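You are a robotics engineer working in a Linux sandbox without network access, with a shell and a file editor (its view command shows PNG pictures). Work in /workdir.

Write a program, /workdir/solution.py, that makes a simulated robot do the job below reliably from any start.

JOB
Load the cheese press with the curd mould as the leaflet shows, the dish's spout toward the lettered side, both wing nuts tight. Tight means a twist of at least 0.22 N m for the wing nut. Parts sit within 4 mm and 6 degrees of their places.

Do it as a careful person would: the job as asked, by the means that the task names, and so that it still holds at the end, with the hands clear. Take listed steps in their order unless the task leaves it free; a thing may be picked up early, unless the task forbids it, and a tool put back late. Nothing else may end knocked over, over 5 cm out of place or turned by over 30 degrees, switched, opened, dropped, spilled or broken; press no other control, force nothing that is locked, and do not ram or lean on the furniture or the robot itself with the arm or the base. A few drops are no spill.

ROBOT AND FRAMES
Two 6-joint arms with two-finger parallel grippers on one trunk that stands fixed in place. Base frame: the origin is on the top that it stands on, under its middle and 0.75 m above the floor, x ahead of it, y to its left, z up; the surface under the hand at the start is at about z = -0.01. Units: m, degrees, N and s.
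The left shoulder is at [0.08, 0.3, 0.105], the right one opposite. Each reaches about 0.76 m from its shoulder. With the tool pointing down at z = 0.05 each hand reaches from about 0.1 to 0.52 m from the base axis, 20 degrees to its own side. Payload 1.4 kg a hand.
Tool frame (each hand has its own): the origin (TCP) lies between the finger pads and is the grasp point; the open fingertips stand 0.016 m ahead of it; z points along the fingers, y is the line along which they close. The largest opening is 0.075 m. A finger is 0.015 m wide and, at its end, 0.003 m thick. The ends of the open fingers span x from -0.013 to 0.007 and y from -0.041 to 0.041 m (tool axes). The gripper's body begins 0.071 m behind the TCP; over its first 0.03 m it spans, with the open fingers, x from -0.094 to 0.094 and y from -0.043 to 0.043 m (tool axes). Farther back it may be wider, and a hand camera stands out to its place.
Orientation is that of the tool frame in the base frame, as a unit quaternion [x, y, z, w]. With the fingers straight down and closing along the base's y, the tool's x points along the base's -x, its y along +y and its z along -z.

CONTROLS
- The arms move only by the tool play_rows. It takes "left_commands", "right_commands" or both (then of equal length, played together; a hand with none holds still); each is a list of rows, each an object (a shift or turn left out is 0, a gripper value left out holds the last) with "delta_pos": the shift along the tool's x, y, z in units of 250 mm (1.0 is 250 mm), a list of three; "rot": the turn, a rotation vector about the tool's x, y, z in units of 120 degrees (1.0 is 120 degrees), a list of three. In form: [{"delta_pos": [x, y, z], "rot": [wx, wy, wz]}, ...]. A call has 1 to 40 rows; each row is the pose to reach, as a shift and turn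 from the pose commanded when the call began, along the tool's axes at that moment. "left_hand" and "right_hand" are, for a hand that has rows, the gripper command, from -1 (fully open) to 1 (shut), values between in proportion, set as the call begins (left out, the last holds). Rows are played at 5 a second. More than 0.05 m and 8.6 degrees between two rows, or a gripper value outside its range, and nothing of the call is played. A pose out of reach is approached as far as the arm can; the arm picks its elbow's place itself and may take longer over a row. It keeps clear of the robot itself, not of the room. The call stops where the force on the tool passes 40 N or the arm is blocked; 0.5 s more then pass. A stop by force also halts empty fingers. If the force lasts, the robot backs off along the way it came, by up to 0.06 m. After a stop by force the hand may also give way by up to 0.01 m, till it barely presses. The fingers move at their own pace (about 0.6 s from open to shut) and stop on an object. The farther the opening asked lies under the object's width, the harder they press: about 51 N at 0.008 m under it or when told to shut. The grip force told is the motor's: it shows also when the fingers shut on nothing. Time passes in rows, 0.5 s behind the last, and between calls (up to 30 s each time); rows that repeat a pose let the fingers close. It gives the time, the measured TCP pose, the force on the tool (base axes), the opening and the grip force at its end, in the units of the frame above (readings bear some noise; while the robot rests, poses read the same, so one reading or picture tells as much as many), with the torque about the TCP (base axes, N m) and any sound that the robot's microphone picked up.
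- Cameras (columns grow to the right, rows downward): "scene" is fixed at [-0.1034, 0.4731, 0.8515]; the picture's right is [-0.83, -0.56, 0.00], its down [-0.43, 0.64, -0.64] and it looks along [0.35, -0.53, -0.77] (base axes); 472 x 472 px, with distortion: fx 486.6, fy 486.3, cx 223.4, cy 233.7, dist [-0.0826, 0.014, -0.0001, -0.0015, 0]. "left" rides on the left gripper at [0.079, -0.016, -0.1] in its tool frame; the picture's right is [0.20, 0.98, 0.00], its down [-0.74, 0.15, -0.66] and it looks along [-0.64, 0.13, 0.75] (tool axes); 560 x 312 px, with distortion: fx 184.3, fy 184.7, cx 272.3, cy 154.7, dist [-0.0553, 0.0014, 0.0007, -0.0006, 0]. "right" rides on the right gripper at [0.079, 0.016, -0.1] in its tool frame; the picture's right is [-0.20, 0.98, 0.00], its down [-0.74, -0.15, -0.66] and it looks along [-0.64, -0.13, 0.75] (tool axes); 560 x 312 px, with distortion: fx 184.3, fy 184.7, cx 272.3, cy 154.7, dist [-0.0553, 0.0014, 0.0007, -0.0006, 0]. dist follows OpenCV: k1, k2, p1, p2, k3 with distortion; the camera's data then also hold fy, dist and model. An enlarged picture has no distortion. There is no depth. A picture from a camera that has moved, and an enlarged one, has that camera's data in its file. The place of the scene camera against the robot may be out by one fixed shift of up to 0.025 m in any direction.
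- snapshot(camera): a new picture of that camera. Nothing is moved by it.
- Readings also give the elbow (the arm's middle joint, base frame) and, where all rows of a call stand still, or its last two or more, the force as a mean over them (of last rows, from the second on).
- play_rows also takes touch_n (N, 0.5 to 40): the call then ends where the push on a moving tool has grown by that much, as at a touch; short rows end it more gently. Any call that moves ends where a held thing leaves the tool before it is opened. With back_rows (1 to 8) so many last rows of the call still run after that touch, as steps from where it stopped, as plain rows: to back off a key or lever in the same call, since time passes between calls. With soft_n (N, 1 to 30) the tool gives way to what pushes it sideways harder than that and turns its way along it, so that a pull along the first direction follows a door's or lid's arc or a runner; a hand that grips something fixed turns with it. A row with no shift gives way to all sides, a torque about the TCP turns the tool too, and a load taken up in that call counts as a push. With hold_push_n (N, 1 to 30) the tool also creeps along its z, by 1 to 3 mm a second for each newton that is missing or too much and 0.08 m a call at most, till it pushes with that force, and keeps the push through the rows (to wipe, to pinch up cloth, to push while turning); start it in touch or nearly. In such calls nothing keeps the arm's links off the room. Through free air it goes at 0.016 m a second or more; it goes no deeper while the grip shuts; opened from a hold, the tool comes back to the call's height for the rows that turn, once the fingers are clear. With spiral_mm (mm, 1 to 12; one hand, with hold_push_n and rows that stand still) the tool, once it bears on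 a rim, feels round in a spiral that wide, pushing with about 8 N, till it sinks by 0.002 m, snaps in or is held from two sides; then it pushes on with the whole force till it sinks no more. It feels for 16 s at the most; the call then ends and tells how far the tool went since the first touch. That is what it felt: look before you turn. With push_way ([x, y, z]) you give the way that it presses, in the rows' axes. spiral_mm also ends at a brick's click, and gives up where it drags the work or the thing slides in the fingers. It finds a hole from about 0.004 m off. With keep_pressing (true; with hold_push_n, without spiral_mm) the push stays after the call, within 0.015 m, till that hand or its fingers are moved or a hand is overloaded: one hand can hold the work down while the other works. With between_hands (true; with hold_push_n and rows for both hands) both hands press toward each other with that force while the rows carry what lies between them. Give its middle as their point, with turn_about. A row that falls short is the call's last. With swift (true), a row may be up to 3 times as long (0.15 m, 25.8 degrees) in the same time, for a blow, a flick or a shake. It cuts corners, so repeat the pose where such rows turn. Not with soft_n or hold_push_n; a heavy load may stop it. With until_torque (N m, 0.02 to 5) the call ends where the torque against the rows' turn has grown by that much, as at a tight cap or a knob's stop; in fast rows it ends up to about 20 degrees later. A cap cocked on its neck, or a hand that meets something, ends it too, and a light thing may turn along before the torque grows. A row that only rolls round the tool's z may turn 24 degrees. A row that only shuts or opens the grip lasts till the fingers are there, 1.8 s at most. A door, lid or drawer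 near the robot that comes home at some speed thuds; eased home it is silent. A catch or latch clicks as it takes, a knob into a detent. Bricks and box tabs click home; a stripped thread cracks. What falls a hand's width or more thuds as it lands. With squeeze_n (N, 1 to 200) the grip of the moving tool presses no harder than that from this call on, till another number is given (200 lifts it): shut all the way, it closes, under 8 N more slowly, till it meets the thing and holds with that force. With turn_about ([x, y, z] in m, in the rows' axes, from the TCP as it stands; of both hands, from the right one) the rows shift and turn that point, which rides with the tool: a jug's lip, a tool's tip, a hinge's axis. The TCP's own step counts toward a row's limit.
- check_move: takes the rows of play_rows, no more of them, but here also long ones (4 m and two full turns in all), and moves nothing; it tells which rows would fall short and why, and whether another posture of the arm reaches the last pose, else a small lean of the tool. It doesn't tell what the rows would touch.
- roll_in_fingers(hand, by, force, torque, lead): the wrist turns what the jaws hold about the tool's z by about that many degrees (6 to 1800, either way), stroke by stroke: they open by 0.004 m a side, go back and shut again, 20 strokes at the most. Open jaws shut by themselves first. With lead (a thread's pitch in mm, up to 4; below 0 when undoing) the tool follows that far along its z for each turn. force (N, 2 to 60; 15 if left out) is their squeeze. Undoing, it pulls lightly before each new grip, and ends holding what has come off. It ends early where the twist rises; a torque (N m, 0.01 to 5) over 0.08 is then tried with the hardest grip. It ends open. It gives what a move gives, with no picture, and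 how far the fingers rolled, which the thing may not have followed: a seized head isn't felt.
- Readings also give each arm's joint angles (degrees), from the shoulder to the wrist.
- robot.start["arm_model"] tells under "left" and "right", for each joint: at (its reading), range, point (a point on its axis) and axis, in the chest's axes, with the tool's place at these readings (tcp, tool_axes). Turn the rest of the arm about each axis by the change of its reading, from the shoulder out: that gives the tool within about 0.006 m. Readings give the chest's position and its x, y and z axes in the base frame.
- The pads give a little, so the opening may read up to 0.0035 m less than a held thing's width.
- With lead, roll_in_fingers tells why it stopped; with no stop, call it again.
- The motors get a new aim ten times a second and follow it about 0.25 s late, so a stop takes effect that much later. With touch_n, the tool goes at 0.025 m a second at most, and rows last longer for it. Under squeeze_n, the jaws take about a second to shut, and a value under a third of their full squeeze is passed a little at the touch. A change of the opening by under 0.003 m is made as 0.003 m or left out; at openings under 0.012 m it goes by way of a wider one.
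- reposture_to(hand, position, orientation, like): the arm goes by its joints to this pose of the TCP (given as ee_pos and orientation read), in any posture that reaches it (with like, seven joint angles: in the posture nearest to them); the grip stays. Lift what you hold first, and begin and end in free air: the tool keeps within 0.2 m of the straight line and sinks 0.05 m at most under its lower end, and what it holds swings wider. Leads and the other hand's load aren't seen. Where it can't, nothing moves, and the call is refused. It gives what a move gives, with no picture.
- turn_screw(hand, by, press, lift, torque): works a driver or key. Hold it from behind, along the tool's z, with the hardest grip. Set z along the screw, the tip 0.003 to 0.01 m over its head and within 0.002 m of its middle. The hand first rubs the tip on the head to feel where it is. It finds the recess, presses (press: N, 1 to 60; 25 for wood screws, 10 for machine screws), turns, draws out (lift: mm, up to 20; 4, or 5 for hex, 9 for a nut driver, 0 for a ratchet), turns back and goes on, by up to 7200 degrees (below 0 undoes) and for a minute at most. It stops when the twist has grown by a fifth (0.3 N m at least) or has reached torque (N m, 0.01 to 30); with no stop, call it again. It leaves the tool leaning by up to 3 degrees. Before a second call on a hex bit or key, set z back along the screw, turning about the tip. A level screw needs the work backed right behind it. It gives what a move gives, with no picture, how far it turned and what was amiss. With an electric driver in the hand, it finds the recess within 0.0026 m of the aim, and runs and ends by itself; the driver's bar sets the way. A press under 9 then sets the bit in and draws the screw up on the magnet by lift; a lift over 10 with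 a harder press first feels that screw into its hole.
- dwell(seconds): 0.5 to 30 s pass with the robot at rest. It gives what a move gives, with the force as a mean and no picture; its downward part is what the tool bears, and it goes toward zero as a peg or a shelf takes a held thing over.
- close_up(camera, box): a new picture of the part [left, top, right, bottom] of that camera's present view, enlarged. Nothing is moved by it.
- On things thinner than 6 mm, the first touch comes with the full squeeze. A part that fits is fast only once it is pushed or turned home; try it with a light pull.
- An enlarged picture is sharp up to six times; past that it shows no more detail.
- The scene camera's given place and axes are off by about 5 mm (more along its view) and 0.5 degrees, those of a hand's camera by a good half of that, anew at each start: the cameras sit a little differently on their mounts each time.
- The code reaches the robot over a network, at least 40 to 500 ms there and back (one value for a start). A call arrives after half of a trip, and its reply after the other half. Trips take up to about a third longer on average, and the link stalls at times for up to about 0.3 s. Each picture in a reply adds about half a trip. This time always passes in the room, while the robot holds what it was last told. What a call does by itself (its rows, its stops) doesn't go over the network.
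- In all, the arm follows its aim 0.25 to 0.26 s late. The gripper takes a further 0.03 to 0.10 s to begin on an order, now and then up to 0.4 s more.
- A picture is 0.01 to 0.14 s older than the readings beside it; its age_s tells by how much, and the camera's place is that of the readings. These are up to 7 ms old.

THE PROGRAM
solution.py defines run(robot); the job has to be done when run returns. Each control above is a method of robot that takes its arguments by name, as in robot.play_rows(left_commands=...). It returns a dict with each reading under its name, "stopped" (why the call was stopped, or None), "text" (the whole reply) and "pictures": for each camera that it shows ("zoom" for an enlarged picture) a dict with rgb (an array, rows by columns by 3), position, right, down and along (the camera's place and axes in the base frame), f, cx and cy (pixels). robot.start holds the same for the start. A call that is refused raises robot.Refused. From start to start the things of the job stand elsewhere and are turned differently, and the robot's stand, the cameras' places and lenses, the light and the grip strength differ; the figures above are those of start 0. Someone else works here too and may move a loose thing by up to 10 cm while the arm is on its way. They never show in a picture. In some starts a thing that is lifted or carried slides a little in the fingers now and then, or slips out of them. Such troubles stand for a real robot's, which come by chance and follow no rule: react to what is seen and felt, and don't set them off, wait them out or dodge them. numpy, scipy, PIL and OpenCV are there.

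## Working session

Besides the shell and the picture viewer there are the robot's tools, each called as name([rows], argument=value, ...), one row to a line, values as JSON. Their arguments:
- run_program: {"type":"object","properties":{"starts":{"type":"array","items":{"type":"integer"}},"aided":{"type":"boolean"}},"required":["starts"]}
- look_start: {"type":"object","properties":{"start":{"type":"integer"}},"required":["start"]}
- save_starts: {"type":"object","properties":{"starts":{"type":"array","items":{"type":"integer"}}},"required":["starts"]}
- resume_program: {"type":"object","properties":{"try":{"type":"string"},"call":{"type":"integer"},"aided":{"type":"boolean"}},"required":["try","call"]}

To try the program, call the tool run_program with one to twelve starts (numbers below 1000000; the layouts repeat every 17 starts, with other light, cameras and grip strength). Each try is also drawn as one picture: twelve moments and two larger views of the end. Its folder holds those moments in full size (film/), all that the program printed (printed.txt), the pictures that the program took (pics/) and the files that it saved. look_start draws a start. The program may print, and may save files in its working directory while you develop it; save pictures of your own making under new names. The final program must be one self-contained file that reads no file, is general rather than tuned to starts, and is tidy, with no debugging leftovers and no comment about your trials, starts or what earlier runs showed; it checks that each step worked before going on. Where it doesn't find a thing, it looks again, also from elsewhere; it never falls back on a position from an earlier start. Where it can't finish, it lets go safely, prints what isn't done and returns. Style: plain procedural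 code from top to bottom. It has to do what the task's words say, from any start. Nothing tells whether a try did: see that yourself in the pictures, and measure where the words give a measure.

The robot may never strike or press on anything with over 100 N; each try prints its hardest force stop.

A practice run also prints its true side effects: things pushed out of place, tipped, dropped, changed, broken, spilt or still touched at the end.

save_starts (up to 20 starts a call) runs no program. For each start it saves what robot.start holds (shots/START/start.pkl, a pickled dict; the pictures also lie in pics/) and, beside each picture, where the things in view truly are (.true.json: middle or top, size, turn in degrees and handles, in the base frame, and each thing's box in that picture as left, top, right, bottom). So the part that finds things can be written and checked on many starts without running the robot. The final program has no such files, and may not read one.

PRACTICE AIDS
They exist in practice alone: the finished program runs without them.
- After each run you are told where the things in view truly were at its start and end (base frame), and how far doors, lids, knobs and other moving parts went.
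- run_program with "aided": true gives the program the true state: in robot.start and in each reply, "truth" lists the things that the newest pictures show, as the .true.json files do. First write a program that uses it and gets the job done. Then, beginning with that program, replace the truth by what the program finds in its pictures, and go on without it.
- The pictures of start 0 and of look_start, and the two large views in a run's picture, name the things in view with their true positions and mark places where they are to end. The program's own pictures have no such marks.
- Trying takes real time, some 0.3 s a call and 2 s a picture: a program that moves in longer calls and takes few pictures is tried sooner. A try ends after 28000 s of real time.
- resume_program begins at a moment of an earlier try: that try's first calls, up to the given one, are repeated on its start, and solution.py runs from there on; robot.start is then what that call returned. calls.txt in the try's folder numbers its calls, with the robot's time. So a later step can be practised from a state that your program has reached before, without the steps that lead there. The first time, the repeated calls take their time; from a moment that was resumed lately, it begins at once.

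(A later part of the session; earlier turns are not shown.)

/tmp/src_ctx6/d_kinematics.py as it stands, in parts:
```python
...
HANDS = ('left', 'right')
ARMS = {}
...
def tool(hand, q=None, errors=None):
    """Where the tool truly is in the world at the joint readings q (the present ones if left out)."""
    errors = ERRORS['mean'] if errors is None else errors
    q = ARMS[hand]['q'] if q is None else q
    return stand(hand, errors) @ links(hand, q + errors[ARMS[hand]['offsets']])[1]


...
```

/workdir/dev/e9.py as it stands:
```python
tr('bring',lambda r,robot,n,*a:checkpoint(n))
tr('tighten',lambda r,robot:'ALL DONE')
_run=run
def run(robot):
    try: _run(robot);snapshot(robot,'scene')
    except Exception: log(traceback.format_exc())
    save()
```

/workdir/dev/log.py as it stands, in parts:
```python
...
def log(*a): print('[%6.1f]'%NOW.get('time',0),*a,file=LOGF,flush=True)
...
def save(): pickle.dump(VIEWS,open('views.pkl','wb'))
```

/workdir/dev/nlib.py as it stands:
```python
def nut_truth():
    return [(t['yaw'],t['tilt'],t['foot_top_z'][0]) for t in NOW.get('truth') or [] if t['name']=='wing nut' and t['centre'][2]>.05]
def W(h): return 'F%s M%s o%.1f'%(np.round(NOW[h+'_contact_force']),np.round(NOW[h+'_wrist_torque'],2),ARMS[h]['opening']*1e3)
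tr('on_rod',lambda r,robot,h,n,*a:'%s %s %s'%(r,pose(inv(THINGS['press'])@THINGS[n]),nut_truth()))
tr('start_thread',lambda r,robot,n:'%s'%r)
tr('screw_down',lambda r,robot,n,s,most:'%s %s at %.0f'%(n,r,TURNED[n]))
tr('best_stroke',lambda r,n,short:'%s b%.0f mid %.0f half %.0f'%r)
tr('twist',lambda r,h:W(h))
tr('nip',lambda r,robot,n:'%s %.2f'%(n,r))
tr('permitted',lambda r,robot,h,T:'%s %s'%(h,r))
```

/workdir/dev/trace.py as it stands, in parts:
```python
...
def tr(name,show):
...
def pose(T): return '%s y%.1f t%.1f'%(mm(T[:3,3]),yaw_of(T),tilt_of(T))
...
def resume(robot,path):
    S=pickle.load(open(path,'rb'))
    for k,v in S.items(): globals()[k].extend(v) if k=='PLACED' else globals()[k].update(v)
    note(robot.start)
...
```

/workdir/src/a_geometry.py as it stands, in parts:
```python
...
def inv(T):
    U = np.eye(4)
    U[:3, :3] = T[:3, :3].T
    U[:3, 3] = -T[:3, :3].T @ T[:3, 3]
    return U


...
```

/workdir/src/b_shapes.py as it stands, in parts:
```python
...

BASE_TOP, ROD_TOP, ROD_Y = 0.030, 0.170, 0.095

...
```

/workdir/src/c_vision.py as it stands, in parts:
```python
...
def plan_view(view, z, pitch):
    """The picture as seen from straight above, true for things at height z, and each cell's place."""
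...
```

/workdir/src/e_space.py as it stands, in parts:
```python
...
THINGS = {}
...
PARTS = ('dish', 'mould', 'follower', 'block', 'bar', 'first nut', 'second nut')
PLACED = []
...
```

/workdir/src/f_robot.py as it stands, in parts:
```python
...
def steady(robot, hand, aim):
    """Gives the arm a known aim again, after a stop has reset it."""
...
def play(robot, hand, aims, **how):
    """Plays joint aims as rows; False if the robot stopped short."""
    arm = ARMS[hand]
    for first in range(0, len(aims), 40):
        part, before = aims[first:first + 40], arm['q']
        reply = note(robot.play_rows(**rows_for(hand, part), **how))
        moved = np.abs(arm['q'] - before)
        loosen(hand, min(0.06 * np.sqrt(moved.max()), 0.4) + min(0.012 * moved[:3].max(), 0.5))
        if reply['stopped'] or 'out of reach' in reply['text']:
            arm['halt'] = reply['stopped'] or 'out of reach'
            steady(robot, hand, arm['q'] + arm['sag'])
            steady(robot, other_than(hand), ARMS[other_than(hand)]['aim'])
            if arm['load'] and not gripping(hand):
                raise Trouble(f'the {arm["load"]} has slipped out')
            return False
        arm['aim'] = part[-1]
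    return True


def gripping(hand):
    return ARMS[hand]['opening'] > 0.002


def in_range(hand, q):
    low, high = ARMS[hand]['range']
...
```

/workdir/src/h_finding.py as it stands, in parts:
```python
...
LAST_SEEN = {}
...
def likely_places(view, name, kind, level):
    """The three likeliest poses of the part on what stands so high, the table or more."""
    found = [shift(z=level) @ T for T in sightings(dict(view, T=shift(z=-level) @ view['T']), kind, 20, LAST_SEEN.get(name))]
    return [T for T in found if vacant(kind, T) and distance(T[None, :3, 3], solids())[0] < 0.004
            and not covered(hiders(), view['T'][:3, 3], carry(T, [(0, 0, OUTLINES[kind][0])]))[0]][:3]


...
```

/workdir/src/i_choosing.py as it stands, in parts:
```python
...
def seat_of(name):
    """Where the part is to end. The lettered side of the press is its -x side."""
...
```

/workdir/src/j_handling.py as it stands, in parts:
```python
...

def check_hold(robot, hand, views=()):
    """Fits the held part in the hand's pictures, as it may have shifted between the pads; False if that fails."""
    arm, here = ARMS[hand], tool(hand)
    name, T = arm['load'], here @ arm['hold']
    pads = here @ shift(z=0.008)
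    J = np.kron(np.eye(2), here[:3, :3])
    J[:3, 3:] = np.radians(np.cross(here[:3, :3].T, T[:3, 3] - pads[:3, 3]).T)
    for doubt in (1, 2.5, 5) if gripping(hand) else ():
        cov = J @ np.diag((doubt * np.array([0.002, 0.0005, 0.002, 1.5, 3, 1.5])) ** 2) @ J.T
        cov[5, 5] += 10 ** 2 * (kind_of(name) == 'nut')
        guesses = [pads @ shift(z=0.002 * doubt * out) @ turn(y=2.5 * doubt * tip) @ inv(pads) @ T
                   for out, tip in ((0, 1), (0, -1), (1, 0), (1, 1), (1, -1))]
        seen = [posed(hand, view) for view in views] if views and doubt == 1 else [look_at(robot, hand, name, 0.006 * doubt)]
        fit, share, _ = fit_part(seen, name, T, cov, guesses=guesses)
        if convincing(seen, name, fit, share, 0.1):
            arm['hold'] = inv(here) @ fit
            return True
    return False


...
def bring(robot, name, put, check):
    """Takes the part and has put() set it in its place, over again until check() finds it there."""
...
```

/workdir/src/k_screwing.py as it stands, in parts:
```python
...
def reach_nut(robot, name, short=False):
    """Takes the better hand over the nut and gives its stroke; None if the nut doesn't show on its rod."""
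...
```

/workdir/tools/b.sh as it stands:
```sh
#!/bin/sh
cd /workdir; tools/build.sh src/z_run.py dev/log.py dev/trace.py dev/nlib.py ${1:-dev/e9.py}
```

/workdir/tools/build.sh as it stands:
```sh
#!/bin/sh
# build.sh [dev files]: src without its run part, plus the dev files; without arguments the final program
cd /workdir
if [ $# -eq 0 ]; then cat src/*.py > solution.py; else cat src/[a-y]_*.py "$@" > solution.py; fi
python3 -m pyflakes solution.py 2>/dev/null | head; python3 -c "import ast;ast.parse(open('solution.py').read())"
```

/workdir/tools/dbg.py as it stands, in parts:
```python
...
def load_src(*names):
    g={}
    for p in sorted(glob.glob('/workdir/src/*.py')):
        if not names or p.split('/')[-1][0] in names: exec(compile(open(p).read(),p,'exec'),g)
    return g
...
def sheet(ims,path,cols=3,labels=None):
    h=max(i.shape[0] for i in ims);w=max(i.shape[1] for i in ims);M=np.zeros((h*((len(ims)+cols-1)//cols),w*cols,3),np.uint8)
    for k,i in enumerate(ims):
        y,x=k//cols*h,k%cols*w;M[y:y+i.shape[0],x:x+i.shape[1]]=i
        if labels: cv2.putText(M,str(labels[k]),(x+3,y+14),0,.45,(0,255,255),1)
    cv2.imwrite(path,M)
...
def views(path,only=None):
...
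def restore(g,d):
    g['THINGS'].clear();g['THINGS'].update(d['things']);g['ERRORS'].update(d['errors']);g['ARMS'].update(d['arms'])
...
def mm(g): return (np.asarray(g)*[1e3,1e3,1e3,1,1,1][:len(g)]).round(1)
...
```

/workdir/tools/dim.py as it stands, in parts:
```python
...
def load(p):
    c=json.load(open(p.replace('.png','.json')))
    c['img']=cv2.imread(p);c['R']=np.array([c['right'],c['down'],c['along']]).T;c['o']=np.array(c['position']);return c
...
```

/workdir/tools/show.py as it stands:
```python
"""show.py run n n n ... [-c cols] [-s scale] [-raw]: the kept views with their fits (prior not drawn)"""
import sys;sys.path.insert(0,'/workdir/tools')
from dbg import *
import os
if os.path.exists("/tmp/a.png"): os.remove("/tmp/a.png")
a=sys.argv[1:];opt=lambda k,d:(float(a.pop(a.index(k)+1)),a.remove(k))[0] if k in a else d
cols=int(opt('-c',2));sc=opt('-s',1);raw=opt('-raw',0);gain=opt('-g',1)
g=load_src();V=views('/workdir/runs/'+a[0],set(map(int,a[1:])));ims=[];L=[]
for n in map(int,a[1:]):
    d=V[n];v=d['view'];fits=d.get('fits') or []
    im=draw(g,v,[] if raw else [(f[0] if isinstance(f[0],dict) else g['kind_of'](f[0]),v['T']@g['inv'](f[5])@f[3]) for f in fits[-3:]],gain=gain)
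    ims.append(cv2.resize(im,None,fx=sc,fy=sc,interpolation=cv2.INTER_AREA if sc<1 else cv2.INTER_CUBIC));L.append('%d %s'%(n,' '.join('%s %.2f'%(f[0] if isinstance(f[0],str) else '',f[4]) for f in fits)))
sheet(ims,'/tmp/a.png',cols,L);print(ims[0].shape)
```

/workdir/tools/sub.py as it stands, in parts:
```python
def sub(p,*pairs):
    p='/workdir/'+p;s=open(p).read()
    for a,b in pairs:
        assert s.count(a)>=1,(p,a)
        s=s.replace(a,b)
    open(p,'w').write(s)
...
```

```bash
cd /workdir && python3 - <<'E'
import sys;sys.path.insert(0,'tools')
from sub import *
sub('src/b_shapes.py',("BASE_TOP, ROD_TOP, ROD_Y = 0.030, 0.170, 0.095","BASE_TOP, BAR_TOP, ROD_TOP, ROD_Y = 0.030, 0.161, 0.170, 0.095"))
sub('src/f_robot.py',("if arm['load'] and not gripping(hand):","if arm['load'] and 'left the tool' in arm['halt']:"),
("""def gripping(hand):
    return ARMS[hand]['opening'] > 0.002


""",""))
sub('src/j_handling.py',("def check_hold(","""def gripping(hand):
    return ARMS[hand]['opening'] > 0.002


def check_hold("""))
E
cat >> dev/trace.py <<'E'
tr('sight_rod',lambda r,robot,h,*a:'part %s'%pose(inv(THINGS['press'])@tool(h)@ARMS[h]['hold']))
tr('shut_on',lambda r,*a:None if r else 'False')
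E
cat > tools/ev_onbar.py <<'E'
import sys,re,time;sys.path.insert(0,'/workdir/tools')
from dbg import *
g=load_src();globals().update({k:v for k,v in g.items() if k not in('mm',)})
for r,name,a in (('034_start40','first nut',137),('034_start36','second nut',385)):
    r='/workdir/runs/'+r;V=pickle.load(open(r+'/views.pkl','rb'))
    ids=[n for n in range(a,len(V)) if V[n]['view']['dist'] is not None and name not in V[n]['things']][:8]
    W=views(r,set(ids))
    for n in ids:
        d=W[n];restore(g,d);PLACED[:]=PARTS[:5];LAST_SEEN[name]=seat_of(name)[:3,3]*(1,1,0)
        t=[t['centre'] for t in d['truth'] if 'nut' in t['name'] and t['centre'][2]>.1]
        print(n,d['tag'],t,[[mm(T[:2,3]).round().tolist() for T in likely_places(d['view'],name,'nut',l)] for l in (BASE_TOP,BAR_TOP)])
E
python3 tools/ev_onbar.py
```

```text
137 scene [[0.285, -0.145, 0.17]] [[[352.0, 0.0], [372.0, -30.0]], [[280.0, -130.0], [290.0, -164.0]]]
138 scene [[0.285, -0.145, 0.17]] [[[572.0, -20.0], [352.0, 2.0], [368.0, -30.0]], [[278.0, -128.0], [288.0, -162.0]]]
140 right [[0.285, -0.145, 0.17]] [[[298.0, 16.0], [238.0, -50.0], [350.0, 28.0]], [[306.0, 18.0]]]
143 scene [[0.285, -0.145, 0.17]] [[], [[278.0, -130.0], [288.0, -164.0]]]
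147 left [[0.285, -0.145, 0.17]] [[[304.0, 20.0], [240.0, -36.0], [250.0, 34.0]], [[322.0, 8.0]]]
151 scene [[0.285, -0.145, 0.17]] [[[256.0, -158.0], [572.0, -20.0], [354.0, -4.0]], [[290.0, -138.0]]]
152 right [[0.285, -0.145, 0.17]] [[[302.0, 10.0], [304.0, -26.0], [238.0, -56.0]], [[282.0, -40.0], [286.0, -4.0], [280.0, -76.0]]]
154 scene [[0.285, -0.145, 0.17]] [[], [[280.0, -130.0], [290.0, -164.0], [316.0, 10.0]]]
388 scene [[0.301, 0.188, 0.167], [0.334, -0.014, 0.168]] [[[228.0, 116.0], [232.0, 54.0], [362.0, 28.0]], [[322.0, -28.0], [284.0, 80.0], [278.0, 116.0]]]
389 scene [[0.301, 0.188, 0.167], [0.334, -0.014, 0.168]] [[[228.0, 120.0], [222.0, 158.0], [362.0, 28.0]], [[320.0, -32.0], [304.0, 42.0], [330.0, 2.0]]]
390 right [[0.301, 0.188, 0.167], [0.334, -0.014, 0.168]] [[[224.0, 104.0], [304.0, -36.0], [354.0, 18.0]], [[316.0, -28.0], [316.0, 16.0]]]
393 scene [[0.301, 0.188, 0.167], [0.334, -0.014, 0.168]] [[[254.0, 164.0], [362.0, 28.0], [234.0, 52.0]], [[322.0, -28.0], [292.0, -8.0], [324.0, 8.0]]]
394 left [[0.301, 0.188, 0.167], [0.334, -0.014, 0.168]] [[[308.0, -34.0], [306.0, 2.0], [232.0, 110.0]], [[318.0, -26.0], [286.0, 18.0], [282.0, 54.0]]]
398 scene [[0.301, 0.188, 0.167], [0.334, -0.014, 0.168]] [[[240.0, 24.0], [230.0, 58.0], [536.0, 32.0]], [[284.0, 116.0], [310.0, 196.0], [294.0, 82.0]]]
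401 right [[0.301, 0.188, 0.167], [0.334, -0.014, 0.168]] [[[300.0, -40.0], [514.0, 114.0], [320.0, 20.0]], [[306.0, -38.0]]]
404 scene [[0.301, 0.188, 0.167], [0.334, -0.014, 0.168]] [[[280.0, 2.0], [362.0, 28.0], [270.0, -32.0]], [[292.0, 106.0], [310.0, 196.0], [308.0, 74.0]]]
```

```bash
cd /workdir && cat > /tmp/v.py <<'E'
import sys;sys.path.insert(0,'/workdir/tools')
from dbg import *
g=load_src();globals().update({k:v for k,v in g.items() if k not in('mm',)})
ims=[];L=[]
for r,ids,c in (('034_start40',(137,140,147,152),(.285,-.145)),('034_start36',(388,390,394,401),(.334,-.014))):
    W=views('/workdir/runs/'+r,set(ids))
    for n in ids:
        v=W[n]['view'];lab,seen,P=plan_view(v,.172,.002)
        i,j=np.unravel_index(np.argmin(np.linalg.norm(P[...,:2]-c,axis=2)),seen.shape)
        im=cv2.cvtColor(lab[i-45:i+45,j-45:j+45],cv2.COLOR_LAB2BGR)
        ims.append(cv2.resize((im*255).astype(np.uint8),None,fx=3,fy=3));L.append('%d %s'%(n,W[n]['tag']))
    print(mm(W[ids[0]]['things']['press'][:3,3]))
sheet(ims,'/tmp/a.png',4,L)
E
python3 /tmp/v.py
```

```text
[ 299.7 -102.3    0. ]
[300.9  83.    0. ]
```

View /tmp/a.png

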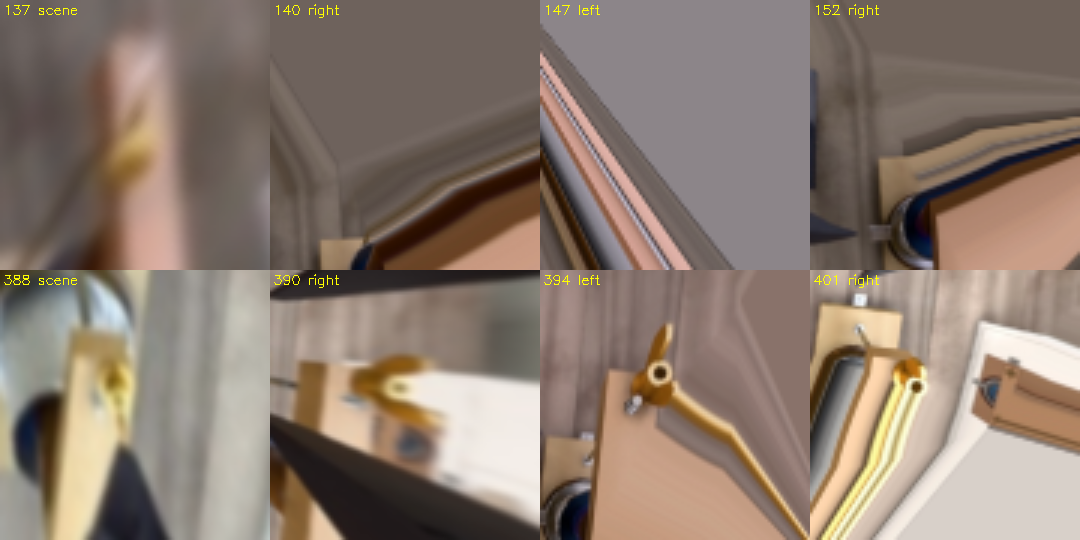

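```bash
cd /workdir && sed -n 304,309p runs/034_start40/calls.txt | cut -c1-100; cat > dev/r1.py <<'E'
def run(robot):
    try:
        resume(robot,'/workdir/runs/034_start40/state_bar.pkl')
        for h in HANDS: steady(robot,h,ARMS[h]['q']+ARMS[h]['sag']);ARMS[h]['parked']=False
        LAST_SEEN['first nut']=seat_of('first nut')[:3,3]*(1,1,0)
        far=max(PARTS[5:],key=lambda n:THINGS[n][0,3]);THINGS['second nut']=THINGS[far];del THINGS['first nut']
        bring(robot,'first nut',start_thread,lambda robot,n:bool(reach_nut(robot,n)))
    except Exception: log(traceback.format_exc())
    save()
E
tools/b.sh dev/r1.py
```

```text
304 813.9 s play_rows
305 819.2 s play_rows
306 824.5 s play_rows
307 826.0 s play_rows
308 833.9 s play_rows
309 834.4 s close_up
```

resume_program(try="034_start40", call=307, aided=true)

```text
start 40: the program ran to its end; ended at 976 s after 61 calls; force stops 0; side effects: none; picture: runs/035_start40/film.png
truly, at the start (base frame, m): whey dish middle [0.147, -0.069, 0.007], turned -71.0 degrees; curd mould middle [0.38, 0.159, 0.037], turned 143.0 degrees; follower plate middle [0.306, -0.33, 0.011], turned -6.0 degrees; pressure block middle [0.411, -0.24, 0.022], turned -104.0 degrees; press bar middle [0.115, -0.509, 0.006], turned 43.0 degrees; wing nut middle [0.429, -0.129, 0.009], turned -135.0 degrees; wing nut middle [0.155, -0.194, 0.009], turned -38.0 degrees; cheese press leaflet middle [0.643, -0.129, 0.13], turned -103.0 degrees
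truly, at the end (base frame, m): whey dish middle [0.287, -0.109, 0.035], turned -94.0 degrees; curd mould middle [0.301, -0.11, 0.068], turned 140.0 degrees; follower plate middle [0.301, -0.11, 0.096], turned 39.0 degrees; pressure block middle [0.301, -0.111, 0.115], turned -89.0 degrees; press bar middle [0.302, -0.111, 0.149], turned -94.0 degrees; wing nut middle [0.429, -0.129, 0.009], turned -135.0 degrees; wing nut middle [0.309, -0.016, 0.176], turned 176.0 degrees; cheese press leaflet middle [0.643, -0.129, 0.13], turned -103.0 degrees
```

```bash
cd /workdir && grep -E "jaws|sight_rod|ease|stir|TROUBLE|Error|recognise" runs/035_start40/log.txt | cut -c1-130; tools/b.sh
```

```text
[ 828.3] recognise scene first nut []
[ 828.3] recognise scene first nut []
[ 828.3] recognise scene first nut []
[ 828.3] recognise scene first nut []
[ 838.4] jaws right 0.075 -> 0.0745 0N call 9
[ 843.1] recognise scene first nut []
[ 843.1] recognise scene first nut []
[ 843.1] recognise scene first nut []
[ 843.1] recognise right first nut []
[ 843.1] recognise right first nut []
[ 843.1] recognise right first nut [('first nut', '[ 286.5 -139.2  161. ] y81.4 t0.0')]
[ 859.4] jaws right 0.036 -> 0.0364 0N call 20
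[ 881.9]   jaws right 0.000 -> 0.0147 51N call 30
[ 888.6]  sight_rod part [ -5.1  96.6 199.6] y100.6 t1.0
[ 899.6]  sight_rod part [ -0.5  96.8 179.8] y100.0 t0.5
[ 912.6]  sight_rod part [  0.2  95.  175.6] y99.9 t0.1
[ 920.6]  ease right miss [-0.2  1.1  2.8  0.5 -0.3  0.3] F[2. 2. 2.]
[ 926.3]  stir [ 0.8  0.5 -2.2  0.9 -0.5  0.2] F[-3. -1. -3.]
[ 936.8]  ease right miss [  2.4  -1.6 -10.4  -1.3   0.3  -0. ] F[ 2. -1. -5.]
[ 942.0]  ease right miss [ 1.4 -1.  -0.4 -0.3 -0.4 -0. ] F[2. 2. 1.]
[ 943.7]  jaws right 0.036 -> 0.0357 0N call 53
[ 947.8] jaws left 0.060 -> 0.0598 0N call 55
```

run_program(starts=[36,40,45,47,35,37,38,39,43,46,48,50], aided=true)

```text
start 36: the program ran to its end; ended at 847 s after 432 calls; force stops 0; side effects: curd dish on the floor; picture: runs/036_start36/film.png
truly, at the start (base frame, m): whey dish middle [0.216, 0.334, 0.005], turned 38.0 degrees; curd mould middle [0.416, 0.234, 0.035], turned 81.0 degrees; follower plate middle [0.491, -0.1, 0.009], turned 47.0 degrees; pressure block middle [0.347, -0.135, 0.02], turned -6.0 degrees; press bar middle [0.178, -0.189, 0.004], turned -65.0 degrees; wing nut middle [0.286, -0.21, 0.007], turned -45.0 degrees; cheese press leaflet middle [0.605, 0.216, 0.128], turned -78.0 degrees
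truly, at the end (base frame, m): whey dish middle [-0.276, 0.41, -0.735], turned -178.0 degrees; curd mould middle [0.416, 0.234, 0.035], turned 81.0 degrees; follower plate middle [0.491, -0.1, 0.009], turned 47.0 degrees; pressure block middle [0.347, -0.135, 0.02], turned -6.0 degrees; press bar middle [0.178, -0.189, 0.004], turned -65.0 degrees; wing nut middle [0.212, 0.042, 0.007], turned -51.0 degrees; wing nut middle [0.286, -0.21, 0.007], turned -45.0 degrees
Stopped, because the dish is nowhere to be seen. Not done: placing the dish, placing the mould, placing the follower, placing the block, placing the bar, placing the first nut, placing the second nut, tightening the nuts.

start 40: the program ran to its end; ended at 2028 s after 658 calls; force stops 2, the hardest at 40 N; side effects: none; picture: runs/036_start40/film.png
truly, at the start (base frame, m): whey dish middle [0.147, -0.069, 0.007], turned -71.0 degrees; curd mould middle [0.38, 0.159, 0.037], turned 143.0 degrees; follower plate middle [0.306, -0.33, 0.011], turned -6.0 degrees; pressure block middle [0.411, -0.24, 0.022], turned -104.0 degrees; press bar middle [0.115, -0.509, 0.006], turned 43.0 degrees; wing nut middle [0.429, -0.129, 0.009], turned -135.0 degrees; wing nut middle [0.155, -0.194, 0.009], turned -38.0 degrees; cheese press leaflet middle [0.643, -0.129, 0.13], turned -103.0 degrees
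truly, at the end (base frame, m): whey dish middle [0.288, -0.109, 0.035], turned -94.0 degrees; curd mould middle [0.301, -0.11, 0.068], turned 139.0 degrees; follower plate middle [0.301, -0.11, 0.096], turned 39.0 degrees; pressure block middle [0.301, -0.109, 0.115], turned -89.0 degrees; press bar middle [0.301, -0.109, 0.149], turned 85.0 degrees; wing nut middle [0.295, -0.205, 0.17], turned 34.0 degrees; wing nut middle [0.309, -0.016, 0.17], turned 160.0 degrees

start 45: the program ran to its end; ended at 1791 s after 848 calls; force stops 1, the hardest at 40 N; side effects: none; picture: runs/036_start45/film.png
truly, at the start (base frame, m): whey dish middle [0.296, 0.28, 0.0], turned -126.0 degrees; curd mould middle [0.151, 0.051, 0.03], turned 113.0 degrees; follower plate middle [0.13, -0.117, 0.004], turned -88.0 degrees; pressure block middle [0.332, -0.166, 0.015], turned 48.0 degrees; press bar middle [0.465, -0.113, -0.001], turned 62.0 degrees; wing nut middle [0.208, -0.378, 0.002], turned -30.0 degrees; wing nut middle [0.265, -0.231, 0.002], turned 80.0 degrees; cheese press leaflet middle [0.662, 0.064, 0.123], turned -92.0 degrees
truly, at the end (base frame, m): whey dish middle [0.288, 0.023, 0.028], turned -90.0 degrees; curd mould middle [0.303, 0.023, 0.061], turned 142.0 degrees; follower plate middle [0.304, 0.023, 0.089], turned 162.0 degrees; pressure block middle [0.304, 0.023, 0.108], turned 58.0 degrees; press bar middle [0.303, 0.025, 0.142], turned 90.0 degrees; wing nut middle [0.208, -0.378, 0.002], turned -30.0 degrees; wing nut middle [0.304, 0.119, 0.17], turned 112.0 degrees
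Stopped, because the first nut is nowhere to be seen. Not done: placing the first nut, placing the second nut, tightening the nuts.

start 47: the program ran to its end; ended at 2043 s after 727 calls; force stops 0; side effects: none; picture: runs/036_start47/film.png
truly, at the start (base frame, m): whey dish middle [0.331, 0.332, 0.003], turned -107.0 degrees; curd mould middle [0.161, 0.111, 0.033], turned -86.0 degrees; follower plate middle [0.465, 0.102, 0.007], turned 107.0 degrees; pressure block middle [0.43, -0.315, 0.018], turned -12.0 degrees; press bar middle [0.421, -0.119, 0.002], turned 95.0 degrees; wing nut middle [0.064, -0.147, 0.005], turned -165.0 degrees; wing nut middle [0.321, -0.222, 0.005], turned 47.0 degrees; cheese press leaflet middle [0.659, 0.11, 0.126], turned -89.0 degrees
truly, at the end (base frame, m): whey dish middle [0.294, 0.037, 0.031], turned -89.0 degrees; curd mould middle [0.309, 0.038, 0.064], turned 180.0 degrees; follower plate middle [0.308, 0.037, 0.092], turned 145.0 degrees; pressure block middle [0.307, 0.037, 0.111], turned 99.0 degrees; press bar middle [0.308, 0.038, 0.145], turned 91.0 degrees; wing nut middle [0.306, 0.132, 0.165], turned 71.0 degrees; wing nut middle [0.311, -0.058, 0.166], turned 40.0 degrees

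start 35: the program ran to its end; ended at 1513 s after 668 calls; force stops 0; side effects: none; picture: runs/036_start35/film.png
truly, at the start (base frame, m): whey dish middle [0.192, 0.458, 0.009], turned 132.0 degrees; curd mould middle [0.208, 0.275, 0.039], turned 108.0 degrees; follower plate middle [0.412, 0.059, 0.013], turned 13.0 degrees; pressure block middle [0.138, -0.126, 0.024], turned -136.0 degrees; press bar middle [0.431, -0.197, 0.008], turned 6.0 degrees; wing nut middle [0.443, 0.232, 0.011], turned -82.0 degrees; wing nut middle [0.606, -0.011, 0.011], turned -149.0 degrees; cheese press leaflet middle [0.653, 0.266, 0.132], turned -97.0 degrees
truly, at the end (base frame, m): whey dish middle [0.316, 0.251, 0.037], turned -95.0 degrees; curd mould middle [0.33, 0.25, 0.07], turned 82.0 degrees; follower plate middle [0.33, 0.251, 0.098], turned 49.0 degrees; pressure block middle [0.329, 0.251, 0.117], turned -71.0 degrees; press bar middle [0.33, 0.252, 0.151], turned 85.0 degrees; wing nut middle [0.337, 0.345, 0.171], turned -23.0 degrees; wing nut middle [0.322, 0.156, 0.172], turned 55.0 degrees

start 37: the program ran to its end; ended at 1286 s after 522 calls; force stops 0; side effects: none; picture: runs/036_start37/film.png
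truly, at the start (base frame, m): whey dish middle [0.345, 0.063, 0.008], turned -79.0 degrees; curd mould middle [0.397, -0.259, 0.038], turned -1.0 degrees; follower plate middle [0.423, -0.554, 0.012], turned -107.0 degrees; pressure block middle [0.381, -0.451, 0.023], turned 60.0 degrees; press bar middle [0.029, -0.546, 0.007], turned -89.0 degrees; wing nut middle [0.367, -0.7, 0.01], turned 50.0 degrees; wing nut middle [0.182, -0.682, 0.01], turned 103.0 degrees
truly, at the end (base frame, m): whey dish middle [0.255, -0.288, 0.036], turned -89.0 degrees; curd mould middle [0.269, -0.288, 0.069], turned 48.0 degrees; follower plate middle [0.27, -0.287, 0.097], turned -63.0 degrees; pressure block middle [0.269, -0.287, 0.116], turned 141.0 degrees; press bar middle [0.269, -0.288, 0.15], turned 90.0 degrees; wing nut middle [0.27, -0.382, 0.171], turned -19.0 degrees; wing nut middle [0.269, -0.192, 0.171], turned 6.0 degrees

start 38: the program ran to its end; ended at 1826 s after 639 calls; force stops 0; side effects: none; picture: runs/036_start38/film.png
truly, at the start (base frame, m): whey dish middle [0.278, 0.055, 0.007], turned -131.0 degrees; curd mould middle [0.167, -0.159, 0.037], turned -108.0 degrees; follower plate middle [0.471, -0.394, 0.011], turned 101.0 degrees; pressure block middle [0.163, -0.571, 0.022], turned 123.0 degrees; press bar middle [0.224, -0.468, 0.006], turned -5.0 degrees; wing nut middle [0.429, -0.191, 0.009], turned 112.0 degrees; wing nut middle [0.434, -0.576, 0.009], turned 146.0 degrees
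truly, at the end (base frame, m): whey dish middle [0.313, -0.253, 0.035], turned -84.0 degrees; curd mould middle [0.328, -0.252, 0.068], turned -134.0 degrees; follower plate middle [0.327, -0.251, 0.096], turned 85.0 degrees; pressure block middle [0.327, -0.252, 0.115], turned -151.0 degrees; press bar middle [0.327, -0.252, 0.149], turned -84.0 degrees; wing nut middle [0.317, -0.157, 0.17], turned 135.0 degrees; wing nut middle [0.338, -0.346, 0.17], turned 5.0 degrees

start 39: the program ran to its end; ended at 1430 s after 611 calls; force stops 0; side effects: none; picture: runs/036_start39/film.png
truly, at the start (base frame, m): whey dish middle [0.176, 0.524, 0.005], turned 10.0 degrees; curd mould middle [0.41, 0.303, 0.035], turned 160.0 degrees; follower plate middle [0.041, 0.109, 0.009], turned 34.0 degrees; pressure block middle [0.203, 0.071, 0.02], turned -91.0 degrees; press bar middle [0.337, -0.072, 0.004], turned 55.0 degrees; wing nut middle [0.348, 0.134, 0.006], turned 21.0 degrees; cheese press leaflet middle [0.611, 0.364, 0.127], turned -90.0 degrees
truly, at the end (base frame, m): whey dish middle [0.262, 0.31, 0.033], turned -96.0 degrees; curd mould middle [0.276, 0.308, 0.066], turned -94.0 degrees; follower plate middle [0.276, 0.308, 0.094], turned 41.0 degrees; pressure block middle [0.277, 0.308, 0.113], turned -27.0 degrees; press bar middle [0.278, 0.308, 0.146], turned -97.0 degrees; wing nut middle [0.29, 0.403, 0.167], turned 168.0 degrees; wing nut middle [0.267, 0.214, 0.167], turned 142.0 degrees

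start 43: the program ran to its end; ended at 1622 s after 600 calls; force stops 0; side effects: none; picture: runs/036_start43/film.png
truly, at the start (base frame, m): whey dish middle [0.268, 0.385, 0.007], turned -104.0 degrees; curd mould middle [0.404, 0.231, 0.037], turned -8.0 degrees; follower plate middle [0.158, 0.162, 0.011], turned -61.0 degrees; pressure block middle [0.452, -0.141, 0.022], turned -19.0 degrees; press bar middle [0.398, -0.293, 0.006], turned -138.0 degrees; wing nut middle [0.32, -0.112, 0.008], turned 109.0 degrees; wing nut middle [0.137, -0.003, 0.008], turned 156.0 degrees; cheese press leaflet middle [0.602, 0.217, 0.129], turned -76.0 degrees
truly, at the end (base frame, m): whey dish middle [0.279, 0.112, 0.035], turned -83.0 degrees; curd mould middle [0.295, 0.114, 0.068], turned -111.0 degrees; follower plate middle [0.295, 0.113, 0.096], turned 55.0 degrees; pressure block middle [0.295, 0.113, 0.115], turned 23.0 degrees; press bar middle [0.295, 0.114, 0.149], turned -83.0 degrees; wing nut middle [0.285, 0.208, 0.169], turned -81.0 degrees; wing nut middle [0.305, 0.019, 0.169], turned -135.0 degrees

start 46: the program ran to its end; ended at 1577 s after 609 calls; force stops 1, the hardest at 40 N; side effects: none; picture: runs/036_start46/film.png
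truly, at the start (base frame, m): whey dish middle [0.257, 0.326, 0.005], turned -132.0 degrees; curd mould middle [0.432, 0.342, 0.035], turned -54.0 degrees; follower plate middle [0.221, -0.193, 0.009], turned 62.0 degrees; pressure block middle [0.469, -0.024, 0.02], turned -56.0 degrees; press bar middle [0.263, -0.34, 0.004], turned 14.0 degrees; wing nut middle [0.055, 0.079, 0.006], turned -120.0 degrees; wing nut middle [0.383, -0.253, 0.006], turned 179.0 degrees; cheese press leaflet middle [0.641, 0.103, 0.127], turned -94.0 degrees
truly, at the end (base frame, m): whey dish middle [0.28, 0.055, 0.033], turned -91.0 degrees; curd mould middle [0.295, 0.055, 0.066], turned -107.0 degrees; follower plate middle [0.295, 0.054, 0.094], turned -8.0 degrees; pressure block middle [0.295, 0.055, 0.113], turned -27.0 degrees; press bar middle [0.295, 0.056, 0.147], turned 89.0 degrees; wing nut middle [0.296, 0.15, 0.167], turned 124.0 degrees; wing nut middle [0.294, -0.04, 0.167], turned 68.0 degrees

start 48: the program ran to its end; ended at 1843 s after 607 calls; force stops 0; side effects: none; picture: runs/036_start48/film.png
truly, at the start (base frame, m): whey dish middle [0.407, 0.375, 0.005], turned 44.0 degrees; curd mould middle [0.403, 0.202, 0.035], turned 90.0 degrees; follower plate middle [0.416, -0.012, 0.009], turned 60.0 degrees; pressure block middle [0.032, -0.123, 0.02], turned 11.0 degrees; press bar middle [0.255, -0.346, 0.004], turned -4.0 degrees; wing nut middle [0.193, -0.18, 0.007], turned -123.0 degrees; wing nut middle [0.392, -0.185, 0.007], turned 37.0 degrees; cheese press leaflet middle [0.624, -0.076, 0.128], turned -87.0 degrees
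truly, at the end (base frame, m): whey dish middle [0.29, 0.014, 0.033], turned -92.0 degrees; curd mould middle [0.305, 0.014, 0.066], turned 51.0 degrees; follower plate middle [0.305, 0.013, 0.094], turned -73.0 degrees; pressure block middle [0.304, 0.012, 0.113], turned 19.0 degrees; press bar middle [0.304, 0.013, 0.147], turned 88.0 degrees; wing nut middle [0.308, 0.108, 0.168], turned 107.0 degrees; wing nut middle [0.302, -0.082, 0.168], turned -123.0 degrees

start 50: the program ran to its end; ended at 1693 s after 590 calls; force stops 0; side effects: none; picture: runs/036_start50/film.png
truly, at the start (base frame, m): whey dish middle [0.235, 0.25, 0.007], turned 158.0 degrees; curd mould middle [0.464, 0.056, 0.037], turned 36.0 degrees; follower plate middle [0.442, -0.161, 0.011], turned 12.0 degrees; pressure block middle [0.135, 0.031, 0.022], turned 27.0 degrees; press bar middle [0.249, -0.243, 0.006], turned 167.0 degrees; wing nut middle [0.211, -0.008, 0.009], turned -73.0 degrees; cheese press leaflet middle [0.662, 0.053, 0.13], turned -87.0 degrees
truly, at the end (base frame, m): whey dish middle [0.288, 0.033, 0.035], turned -88.0 degrees; curd mould middle [0.303, 0.034, 0.068], turned 34.0 degrees; follower plate middle [0.303, 0.033, 0.096], turned 45.0 degrees; pressure block middle [0.302, 0.033, 0.115], turned 7.0 degrees; press bar middle [0.301, 0.034, 0.149], turned -89.0 degrees; wing nut middle [0.305, -0.062, 0.17], turned -104.0 degrees; wing nut middle [0.3, 0.128, 0.169], turned -27.0 degrees
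```

```bash
cd /workdir && grep -E "best_grip|jaws|check_hold|STOP|TROUBLE|travel|stopover|SOUND" runs/036_start36/log.txt | sed -E 's/ +/ /g' | cut -c1-125 | sed -n 4,22p; echo; grep -E "STOP|TROUBLE|recognise scene dish" runs/034_start36/log.txt | head -4| cut -c1-125; echo;  awk '/CHECKPOINT bar/{f=1} f' runs/036_start45/log.txt | grep -vE "observe|settle|glide|lookout|recognise"| awk '/take first nut True/{f=1} f; /forget/{exit}' | sed -E 's/ +/ /g; s/first nut //' | cut -c1-110 | tail -42
```

```text
[ 46.0] travel left q[ 10. -10. 104. 81. 61. 102.] miss [ 2.9 -1.4 0.1 0.2 0.3 -0.2]
[ 48.5] jaws left 0.016 -> 0.0167 0N call 21
[ 54.2] travel left q[-40. -18. 122. 77. 86. 104.] miss [ 0.4 1.6 1.1 -0.2 0.1 1.5]
[ 57.3] best_grip dish 3.3 left b0 o16
[ 61.3] jaws left 0.016 -> 0.0167 0N call 30
[ 65.7] travel left q[-49. -19. 122. 80. 91. 46.] miss [-0.5 -0.6 0.6 -0.3 -0.1 0.1]
[ 73.7] jaws left 0.000 -> 0.0024 56N call 39
[ 76.2] check_hold True part [-45.1 319.2 38.1] y-57.7 t0.6
[ 86.4] travel left q[29. 22. 88. 73. 92. 2.] miss [-1.2 -3.3 -3.4 -0.6 0.3 -0.1]
[ 86.4] check_hold False part [-1.8 -3.4 61.2] y179.9 t0.7
[ 86.4] TROUBLE the dish has slipped
[ 99.6] travel left q[-130. 11. 68. 81. 90. 0.] miss [-2. -0.7 -5.2 -0.6 -0.2 -0.3]
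[ 104.3] jaws left 0.075 -> 0.0745 0N call 51
[ 115.0] travel left q[ 21. -3. 97. 81. 73. 113.] miss [-1.9 -3.1 1.8 -1.1 0. -0.1]
[ 121.5] jaws left 0.075 -> 0.0745 0N call 62
[ 126.2] travel left q[ 48. -10. 109. 83. 102. 94.] miss [ 0.1 1. 1.9 0.1 -0.1 -0.1]
[ 132.7] jaws left 0.075 -> 0.0745 0N call 72
[ 135.3] travel left q[ 44. 4. 97. 79. 82. 105.] miss [ 1.8 -0.3 -1.6 0.2 -0.8 -0. ]
[ 141.8] jaws left 0.075 -> 0.0745 0N call 82

[  24.2] recognise scene dish [('dish', '[194.9 337.1   0. ] y-51.4 t0.0')]
[1113.0]    note STOP stopped in row 9 (right hand): the held thing left the tool; the commanded pose is now the measured one
[1133.5] TROUBLE the second nut has slipped
[1519.5] TROUBLE the second nut does not take on its thread

[ 622.4] take True
[ 630.1] travel right q[ 56. 41. 29. 83. 66. -43.] miss [ 1.6 6.7 5.5 1.8 -1.3 0.5]
[ 630.1] fit_part #119,120 share 0.53 step [-0.2 2. -0.6 0.5 -0.5 0.5]
[ 630.1] check_hold True part [ 1.5 104.2 205.2] y111.0 t3.4
[ 630.1] fit_press #121,119,120 press share 0.39 step [ 9.4 3.7 -3.2 0.2 -1.4 1.3]
[ 630.1] fit_press #121,119,120 press share 0.36 step [ 0.2 0.3 -0.5 -0.1 -0.2 -0.1]
[ 630.1] sight_press True [-1.1 0.1 -0.9 5.2 -1.3 -1.6]
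[ 630.1] sight_rod part [ -0.4 101.4 204.2] y109.8 t2.2
[ 639.6] fit_part #123,124 share 0.54 step [-0.1 0.5 -0.1 -0.2 0.3 0.2]
[ 639.6] check_hold True part [ -0.2 93.9 184.2] y110.3 t0.5
[ 639.6] sight_rod part [ 0.4 95.2 183. ] y110.3 t0.5
[ 657.0] fit_part #126,127 share 0.55 step [-0.7 2.1 -0.3 0.5 0.3 8.5]
[ 657.0] check_hold True part [ -1.3 97.5 176.4] y118.7 t0.8
[ 657.0] sight_rod part [ -1.5 97.7 176.4] y118.7 t0.8
[ 672.9] fit_part #129,130 share 0.69 step [-0.5 1.3 2.3 2.5 0.7 0.1]
[ 672.9] fit_part #131 share 0.72 step [-0.5 1.3 2.2 2.5 0.5 -5.7]
[ 672.9] fit_part #132 share 0.72 step [-0.3 1.3 2.2 2.5 0.6 -5.9]
[ 672.9] check_hold False part [ 0.3 90.5 170.1] y109.3 t1.6
[ 672.9] TROUBLE the has slipped
[ 677.0] note STOP stopped in row 9 (right hand): the force on the tool passed its limit at 40 N (the readings
[ 677.8] steady stopped in row 9 (right hand): the force on the tool passed its limit at 40 N (the readings ar
[ 678.7] TROUBLE the right arm was stopped
[ 682.8] note STOP stopped in row 14 (right hand): the held thing left the tool; the commanded pose is now the
[ 683.7] steady stopped in row 14 (right hand): the held thing left the tool; the commanded pose is now the me
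[ 684.6] TROUBLE the has slipped out
[ 684.6] forget first nut
```

```bash
cd /workdir && python3 tools/show.py 036_start45 123 126 129 -c 3; awk -F'[][]' '$2>630 && $2<678' runs/036_start45/log.txt | grep -E "settle|glide"; python3 - <<'E'
import pickle
V=pickle.load(open('runs/036_start45/views.pkl','rb'))
for n in (119,123,126,129,133): print(n,[(t['centre'],t['yaw'],t['tilt']) for t in V[n]['truth'] if 'nut' in t['name']])
V=pickle.load(open('runs/036_start36/views.pkl','rb'))
for n in range(14,34): print(n,V[n]['tag'],V[n]['arms']['left']['load'],[(t['centre'],t['yaw'],t['tilt']) for t in V[n]['truth'] if 'dish' in t['name']])
E
sed -n 38,46p runs/036_start36/calls.txt; ls runs/036_start36/film; grep -E "best_grip|jaws|check_hold|travel" runs/034_start36/log.txt | sed -n 6,14p | cut -c1-110
```

```text
(312, 560, 3)
[ 634.5]    glide right True miss [ 2.1 -2.7 -9.6 -1.2  1.  -0.3] F[5. 6. 3.]
[ 639.6]   settle right off 1.8 [-0.1 -1.5  1.4 -0.2  0.1  0.1]
[ 642.3]    glide right True miss [-0.2 -0.6 -5.2 -0.9  0.4 -0.6] F[6. 6. 4.]
[ 657.0]   settle right off 1.3 [-0.6  0.3  1.7  0.3 -0.1  0.1]
[ 672.9]   settle right off 5.4 [ 0.3 -4.1 -4.6 -1.4  0.7 -0.7]
119 [([0.208, -0.378, 0.002], -30.0, 0), ([0.302, 0.126, 0.204], 111.0, 4)]
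123 [([0.208, -0.378, 0.002], -30.0, 0), ([0.303, 0.119, 0.184], 111.0, 1)]
126 [([0.208, -0.378, 0.002], -30.0, 0), ([0.302, 0.121, 0.178], 120.0, 2)]
129 [([0.208, -0.378, 0.002], -30.0, 0), ([0.304, 0.119, 0.17], 98.0, 0)]
133 [([0.208, -0.378, 0.002], -30.0, 0), ([0.304, 0.119, 0.17], 112.0, 0)]
14 left None [([0.241, 0.393, 0.005], 39.0, 0)]
15 scene None [([0.241, 0.393, 0.005], 39.0, 0)]
16 scene None [([0.241, 0.393, 0.005], 39.0, 0)]
17 left None [([0.241, 0.393, 0.005], 39.0, 0)]
18 left None [([0.241, 0.393, 0.005], 39.0, 0)]
19 left None [([0.241, 0.393, 0.005], 39.0, 0)]
20 left None [([0.241, 0.393, 0.005], 39.0, 0)]
21 left dish [([0.239, 0.392, 0.044], 38.0, 0)]
22 left dish [([0.296, 0.092, 0.061], -85.0, 1)]
23 scene None [([-0.13, 0.608, 0.189], 71.0, 22)]
24 scene None [([-0.13, 0.608, 0.189], 71.0, 22)]
25 scene None [([-0.13, 0.608, 0.189], 71.0, 22)]
26 scene None [([-0.13, 0.608, 0.189], 71.0, 22)]
27 scene None [([-0.276, 0.41, -0.735], -178.0, 0)]
28 scene None [([-0.276, 0.41, -0.735], -178.0, 0)]
29 scene None [([-0.276, 0.41, -0.735], -178.0, 0)]
30 scene None [([-0.276, 0.41, -0.735], -178.0, 0)]
31 left None [([-0.276, 0.41, -0.735], -178.0, 0)]
32 left None [([-0.276, 0.41, -0.735], -178.0, 0)]
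33 left None [([-0.276, 0.41, -0.735], -178.0, 0)]
38 71.9 s play_rows
39 72.0 s close_up
40 73.7 s play_rows
41 76.2 s play_rows
42 76.3 s close_up
43 85.6 s play_rows
44 86.4 s play_rows
45 86.6 s close_up
46 95.6 s play_rows
00_0s.png
01_59s.png
02_122s.png
03_161s.png
04_250s.png
05_347s.png
06_479s.png
07_526s.png
08_606s.png
09_679s.png
10_782s.png
11_847s.png
[  56.6]   travel left q[-41. -18. 122.  77.  86. 104.] miss [ 0.   1.6  1.4 -0.3  0.   1.5]
[  69.7]   jaws left 0.000 -> 0.0034 56N call 31
[  72.2]   check_hold True part [-77.6 262.4  38.3] y-57.6 t1.0
[  84.1]  travel left q[35. 34. 72. 80. 86. 58.] miss [ 2.7 -0.1 -2.2 -0.3 -0.5  0. ]
[  84.1]  check_hold True part [ 3.1 -0.7 61.7] y179.8 t0.9
[  92.6]  check_hold True part [ 0.2  0.6 44.9] y179.9 t0.3
[ 103.6]  check_hold True part [ 0.6 -0.3 37.9] y-179.9 t0.1
[ 111.2]  jaws left 0.016 -> 0.0163 0N call 47
[ 113.2]  best_grip mould 0.5 left b-10 o20
```

View /tmp/a.png

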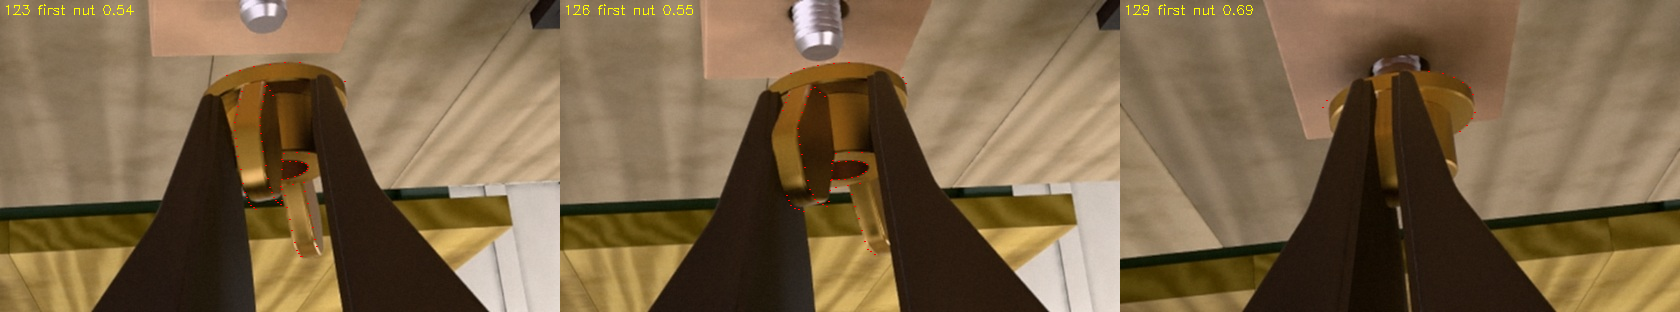

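```bash
cd /workdir && python3 - <<'E'
import pickle,glob,numpy as np,collections,re
O=collections.defaultdict(list)
for r in glob.glob('runs/027_*')+glob.glob('runs/03[246]_*'):
    for d in pickle.load(open(r+'/views.pkl','rb')):
        for h,a in d['arms'].items():
            if a['opening']<.008: O[a['load'] and a['load'].split()[-1]].append(round(a['opening']*1e3,1))
for k,v in O.items(): print(k,len(v),np.percentile(v,[0,1,5,50,95,100]),sorted(v)[:8])
for d in sorted(glob.glob('runs/036_*')):
    L=open(d+'/log.txt').read().split('\n')
    out=[];cur=None
    for i,l in enumerate(L):
        m=re.search(r'best_grip (\w+ nut\S*) \S+ (\w+) (b\S+) (o\d+)',l)
        if m: cur=m.group(2)[0]+m.group(3)+m.group(4)
        elif 'best_grip' in l or 'best_stroke' in l: cur=None
        m=re.search(r'jaws \w+ 0.000 -> (\S+)',l)
        if m and cur:
            out.append('| %s %.1f'%(cur,1e3*float(m.group(1))));t0=float(l[1:l.index(']')])
        if 'held thing left' in l and 'STOP' in l and out: out.append('LEFT@%.0f'%(float(l[1:l.index(']')])-t0))
        if 'start_thread' in l: out.append('ok')
        if ' stir ' in l and out: out.append('s%.0f'%float(re.search(r'\[([^]]*)\]',l[9:]).group(1).split()[2]))
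    if out: print(d[5:],' '.join(out))
E
for s in 40 46; do grep -B3 -A4 "STOP .*limit" runs/036_start$s/log.txt | grep -vE "steady|observe|fit_part" | cut -c1-120; done
```

```text
dish 431 [2.  2.1 2.2 3.2 4.2 4.7] [2.0, 2.1, 2.1, 2.1, 2.1, 2.1, 2.1, 2.1]
None 178 [0. 0. 0. 0. 0. 2.] [0.0, 0.0, 0.0, 0.0, 0.0, 0.0, 0.0, 0.0]
mould 559 [4.2 4.2 4.6 5.2 6.  6.3] [4.2, 4.2, 4.2, 4.2, 4.2, 4.2, 4.2, 4.2]
nut 35 [0.  0.  0.  2.7 3.1 3.1] [0.0, 0.0, 0.0, 0.0, 2.7, 2.7, 2.7, 2.7]
036_start35 | lb-20o36 14.6 s-2 ok | rb-45o36 14.6 s-1 ok
036_start37 | rb-20o36 14.9 s-2 ok | rb-20o36 14.9 s-2 ok
036_start38 | rb-25o36 14.8 s-1 ok | rb-20o36 14.8 s-2 ok
036_start39 | rb-40o42 14.3 | lb-20o36 14.6 s-2 ok | lb-30o42 14.3 s-2 ok
036_start40 | rb-25o36 16.1 | rb-25o36 14.7 s-2 ok | rb-15o42 14.3 s-2 ok
036_start43 | lb-15o42 14.4 s0 ok | rb-25o36 14.7 s-1 ok
036_start45 | rb-30o36 3.1 | rb-30o36 14.0 LEFT@63
036_start46 | lb-35o42 14.3 s-2 ok | rb-20o36 20.9 | rb-20o36 21.1 | rb-20o36 14.6 s-2 ok
036_start47 | rb15o42 14.3 | lb-15o36 15.0 s-2 ok | rb-20o36 15.0 LEFT@7 | rb-20o36 15.0 LEFT@2 | rb-20o36 15.0 s-3 ok
036_start48 | lb-25o36 14.7 s-1 ok | rb-25o36 14.7 s-2 ok
036_start50 | lb-40o60 42.2 s-2 ok | rb-25o36 14.6 s-2 ok
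[ 729.7]   settle right off 0.5 [ 0.3 -0.3 -0.  -0.2 -0.2  0.2]
[ 731.8]     note STOP stopped in row 1 (right hand): the force on the tool passed its limit at 40 N (the readings are f
[ 734.1]    jaws right 0.000 -> 0.0161 0N call 281
[ 736.8]   glide right True miss [ 0.4 -0.5  1.5  0.2 -0.1  0.2] F[ 0.  0. -3.]
--
[ 961.9]   on_rod True [  0.   95.  165.8] y90.7 t0.0 [(-91.0, 0, 0.163)]
[ 973.2]   settle left off 1.2 [-0.3 -0.2 -1.9  0.   0.3  0.2]
[ 976.7]   note STOP stopped in row 11 (left hand): the force on the tool passed its limit at 40 N (the readings are fro
[ 980.9]   jaws left 0.060 -> 0.0605 0N call 362
[1071.7]   on_rod True [  0.  -95.  167.6] y-31.9 t0.1 [(113.0, 0, 0.155), (145.0, 0, 0.162)]
[1076.8]   settle right off 1.3 [ 1.  -0.3 -1.3 -0.2 -0.1  0.2]
[1078.0]   note STOP stopped in row 1 (right hand): the force on the tool passed its limit at 40 N (the readings are fro
[1081.1]   jaws right 0.060 -> 0.0604 0N call 439
```

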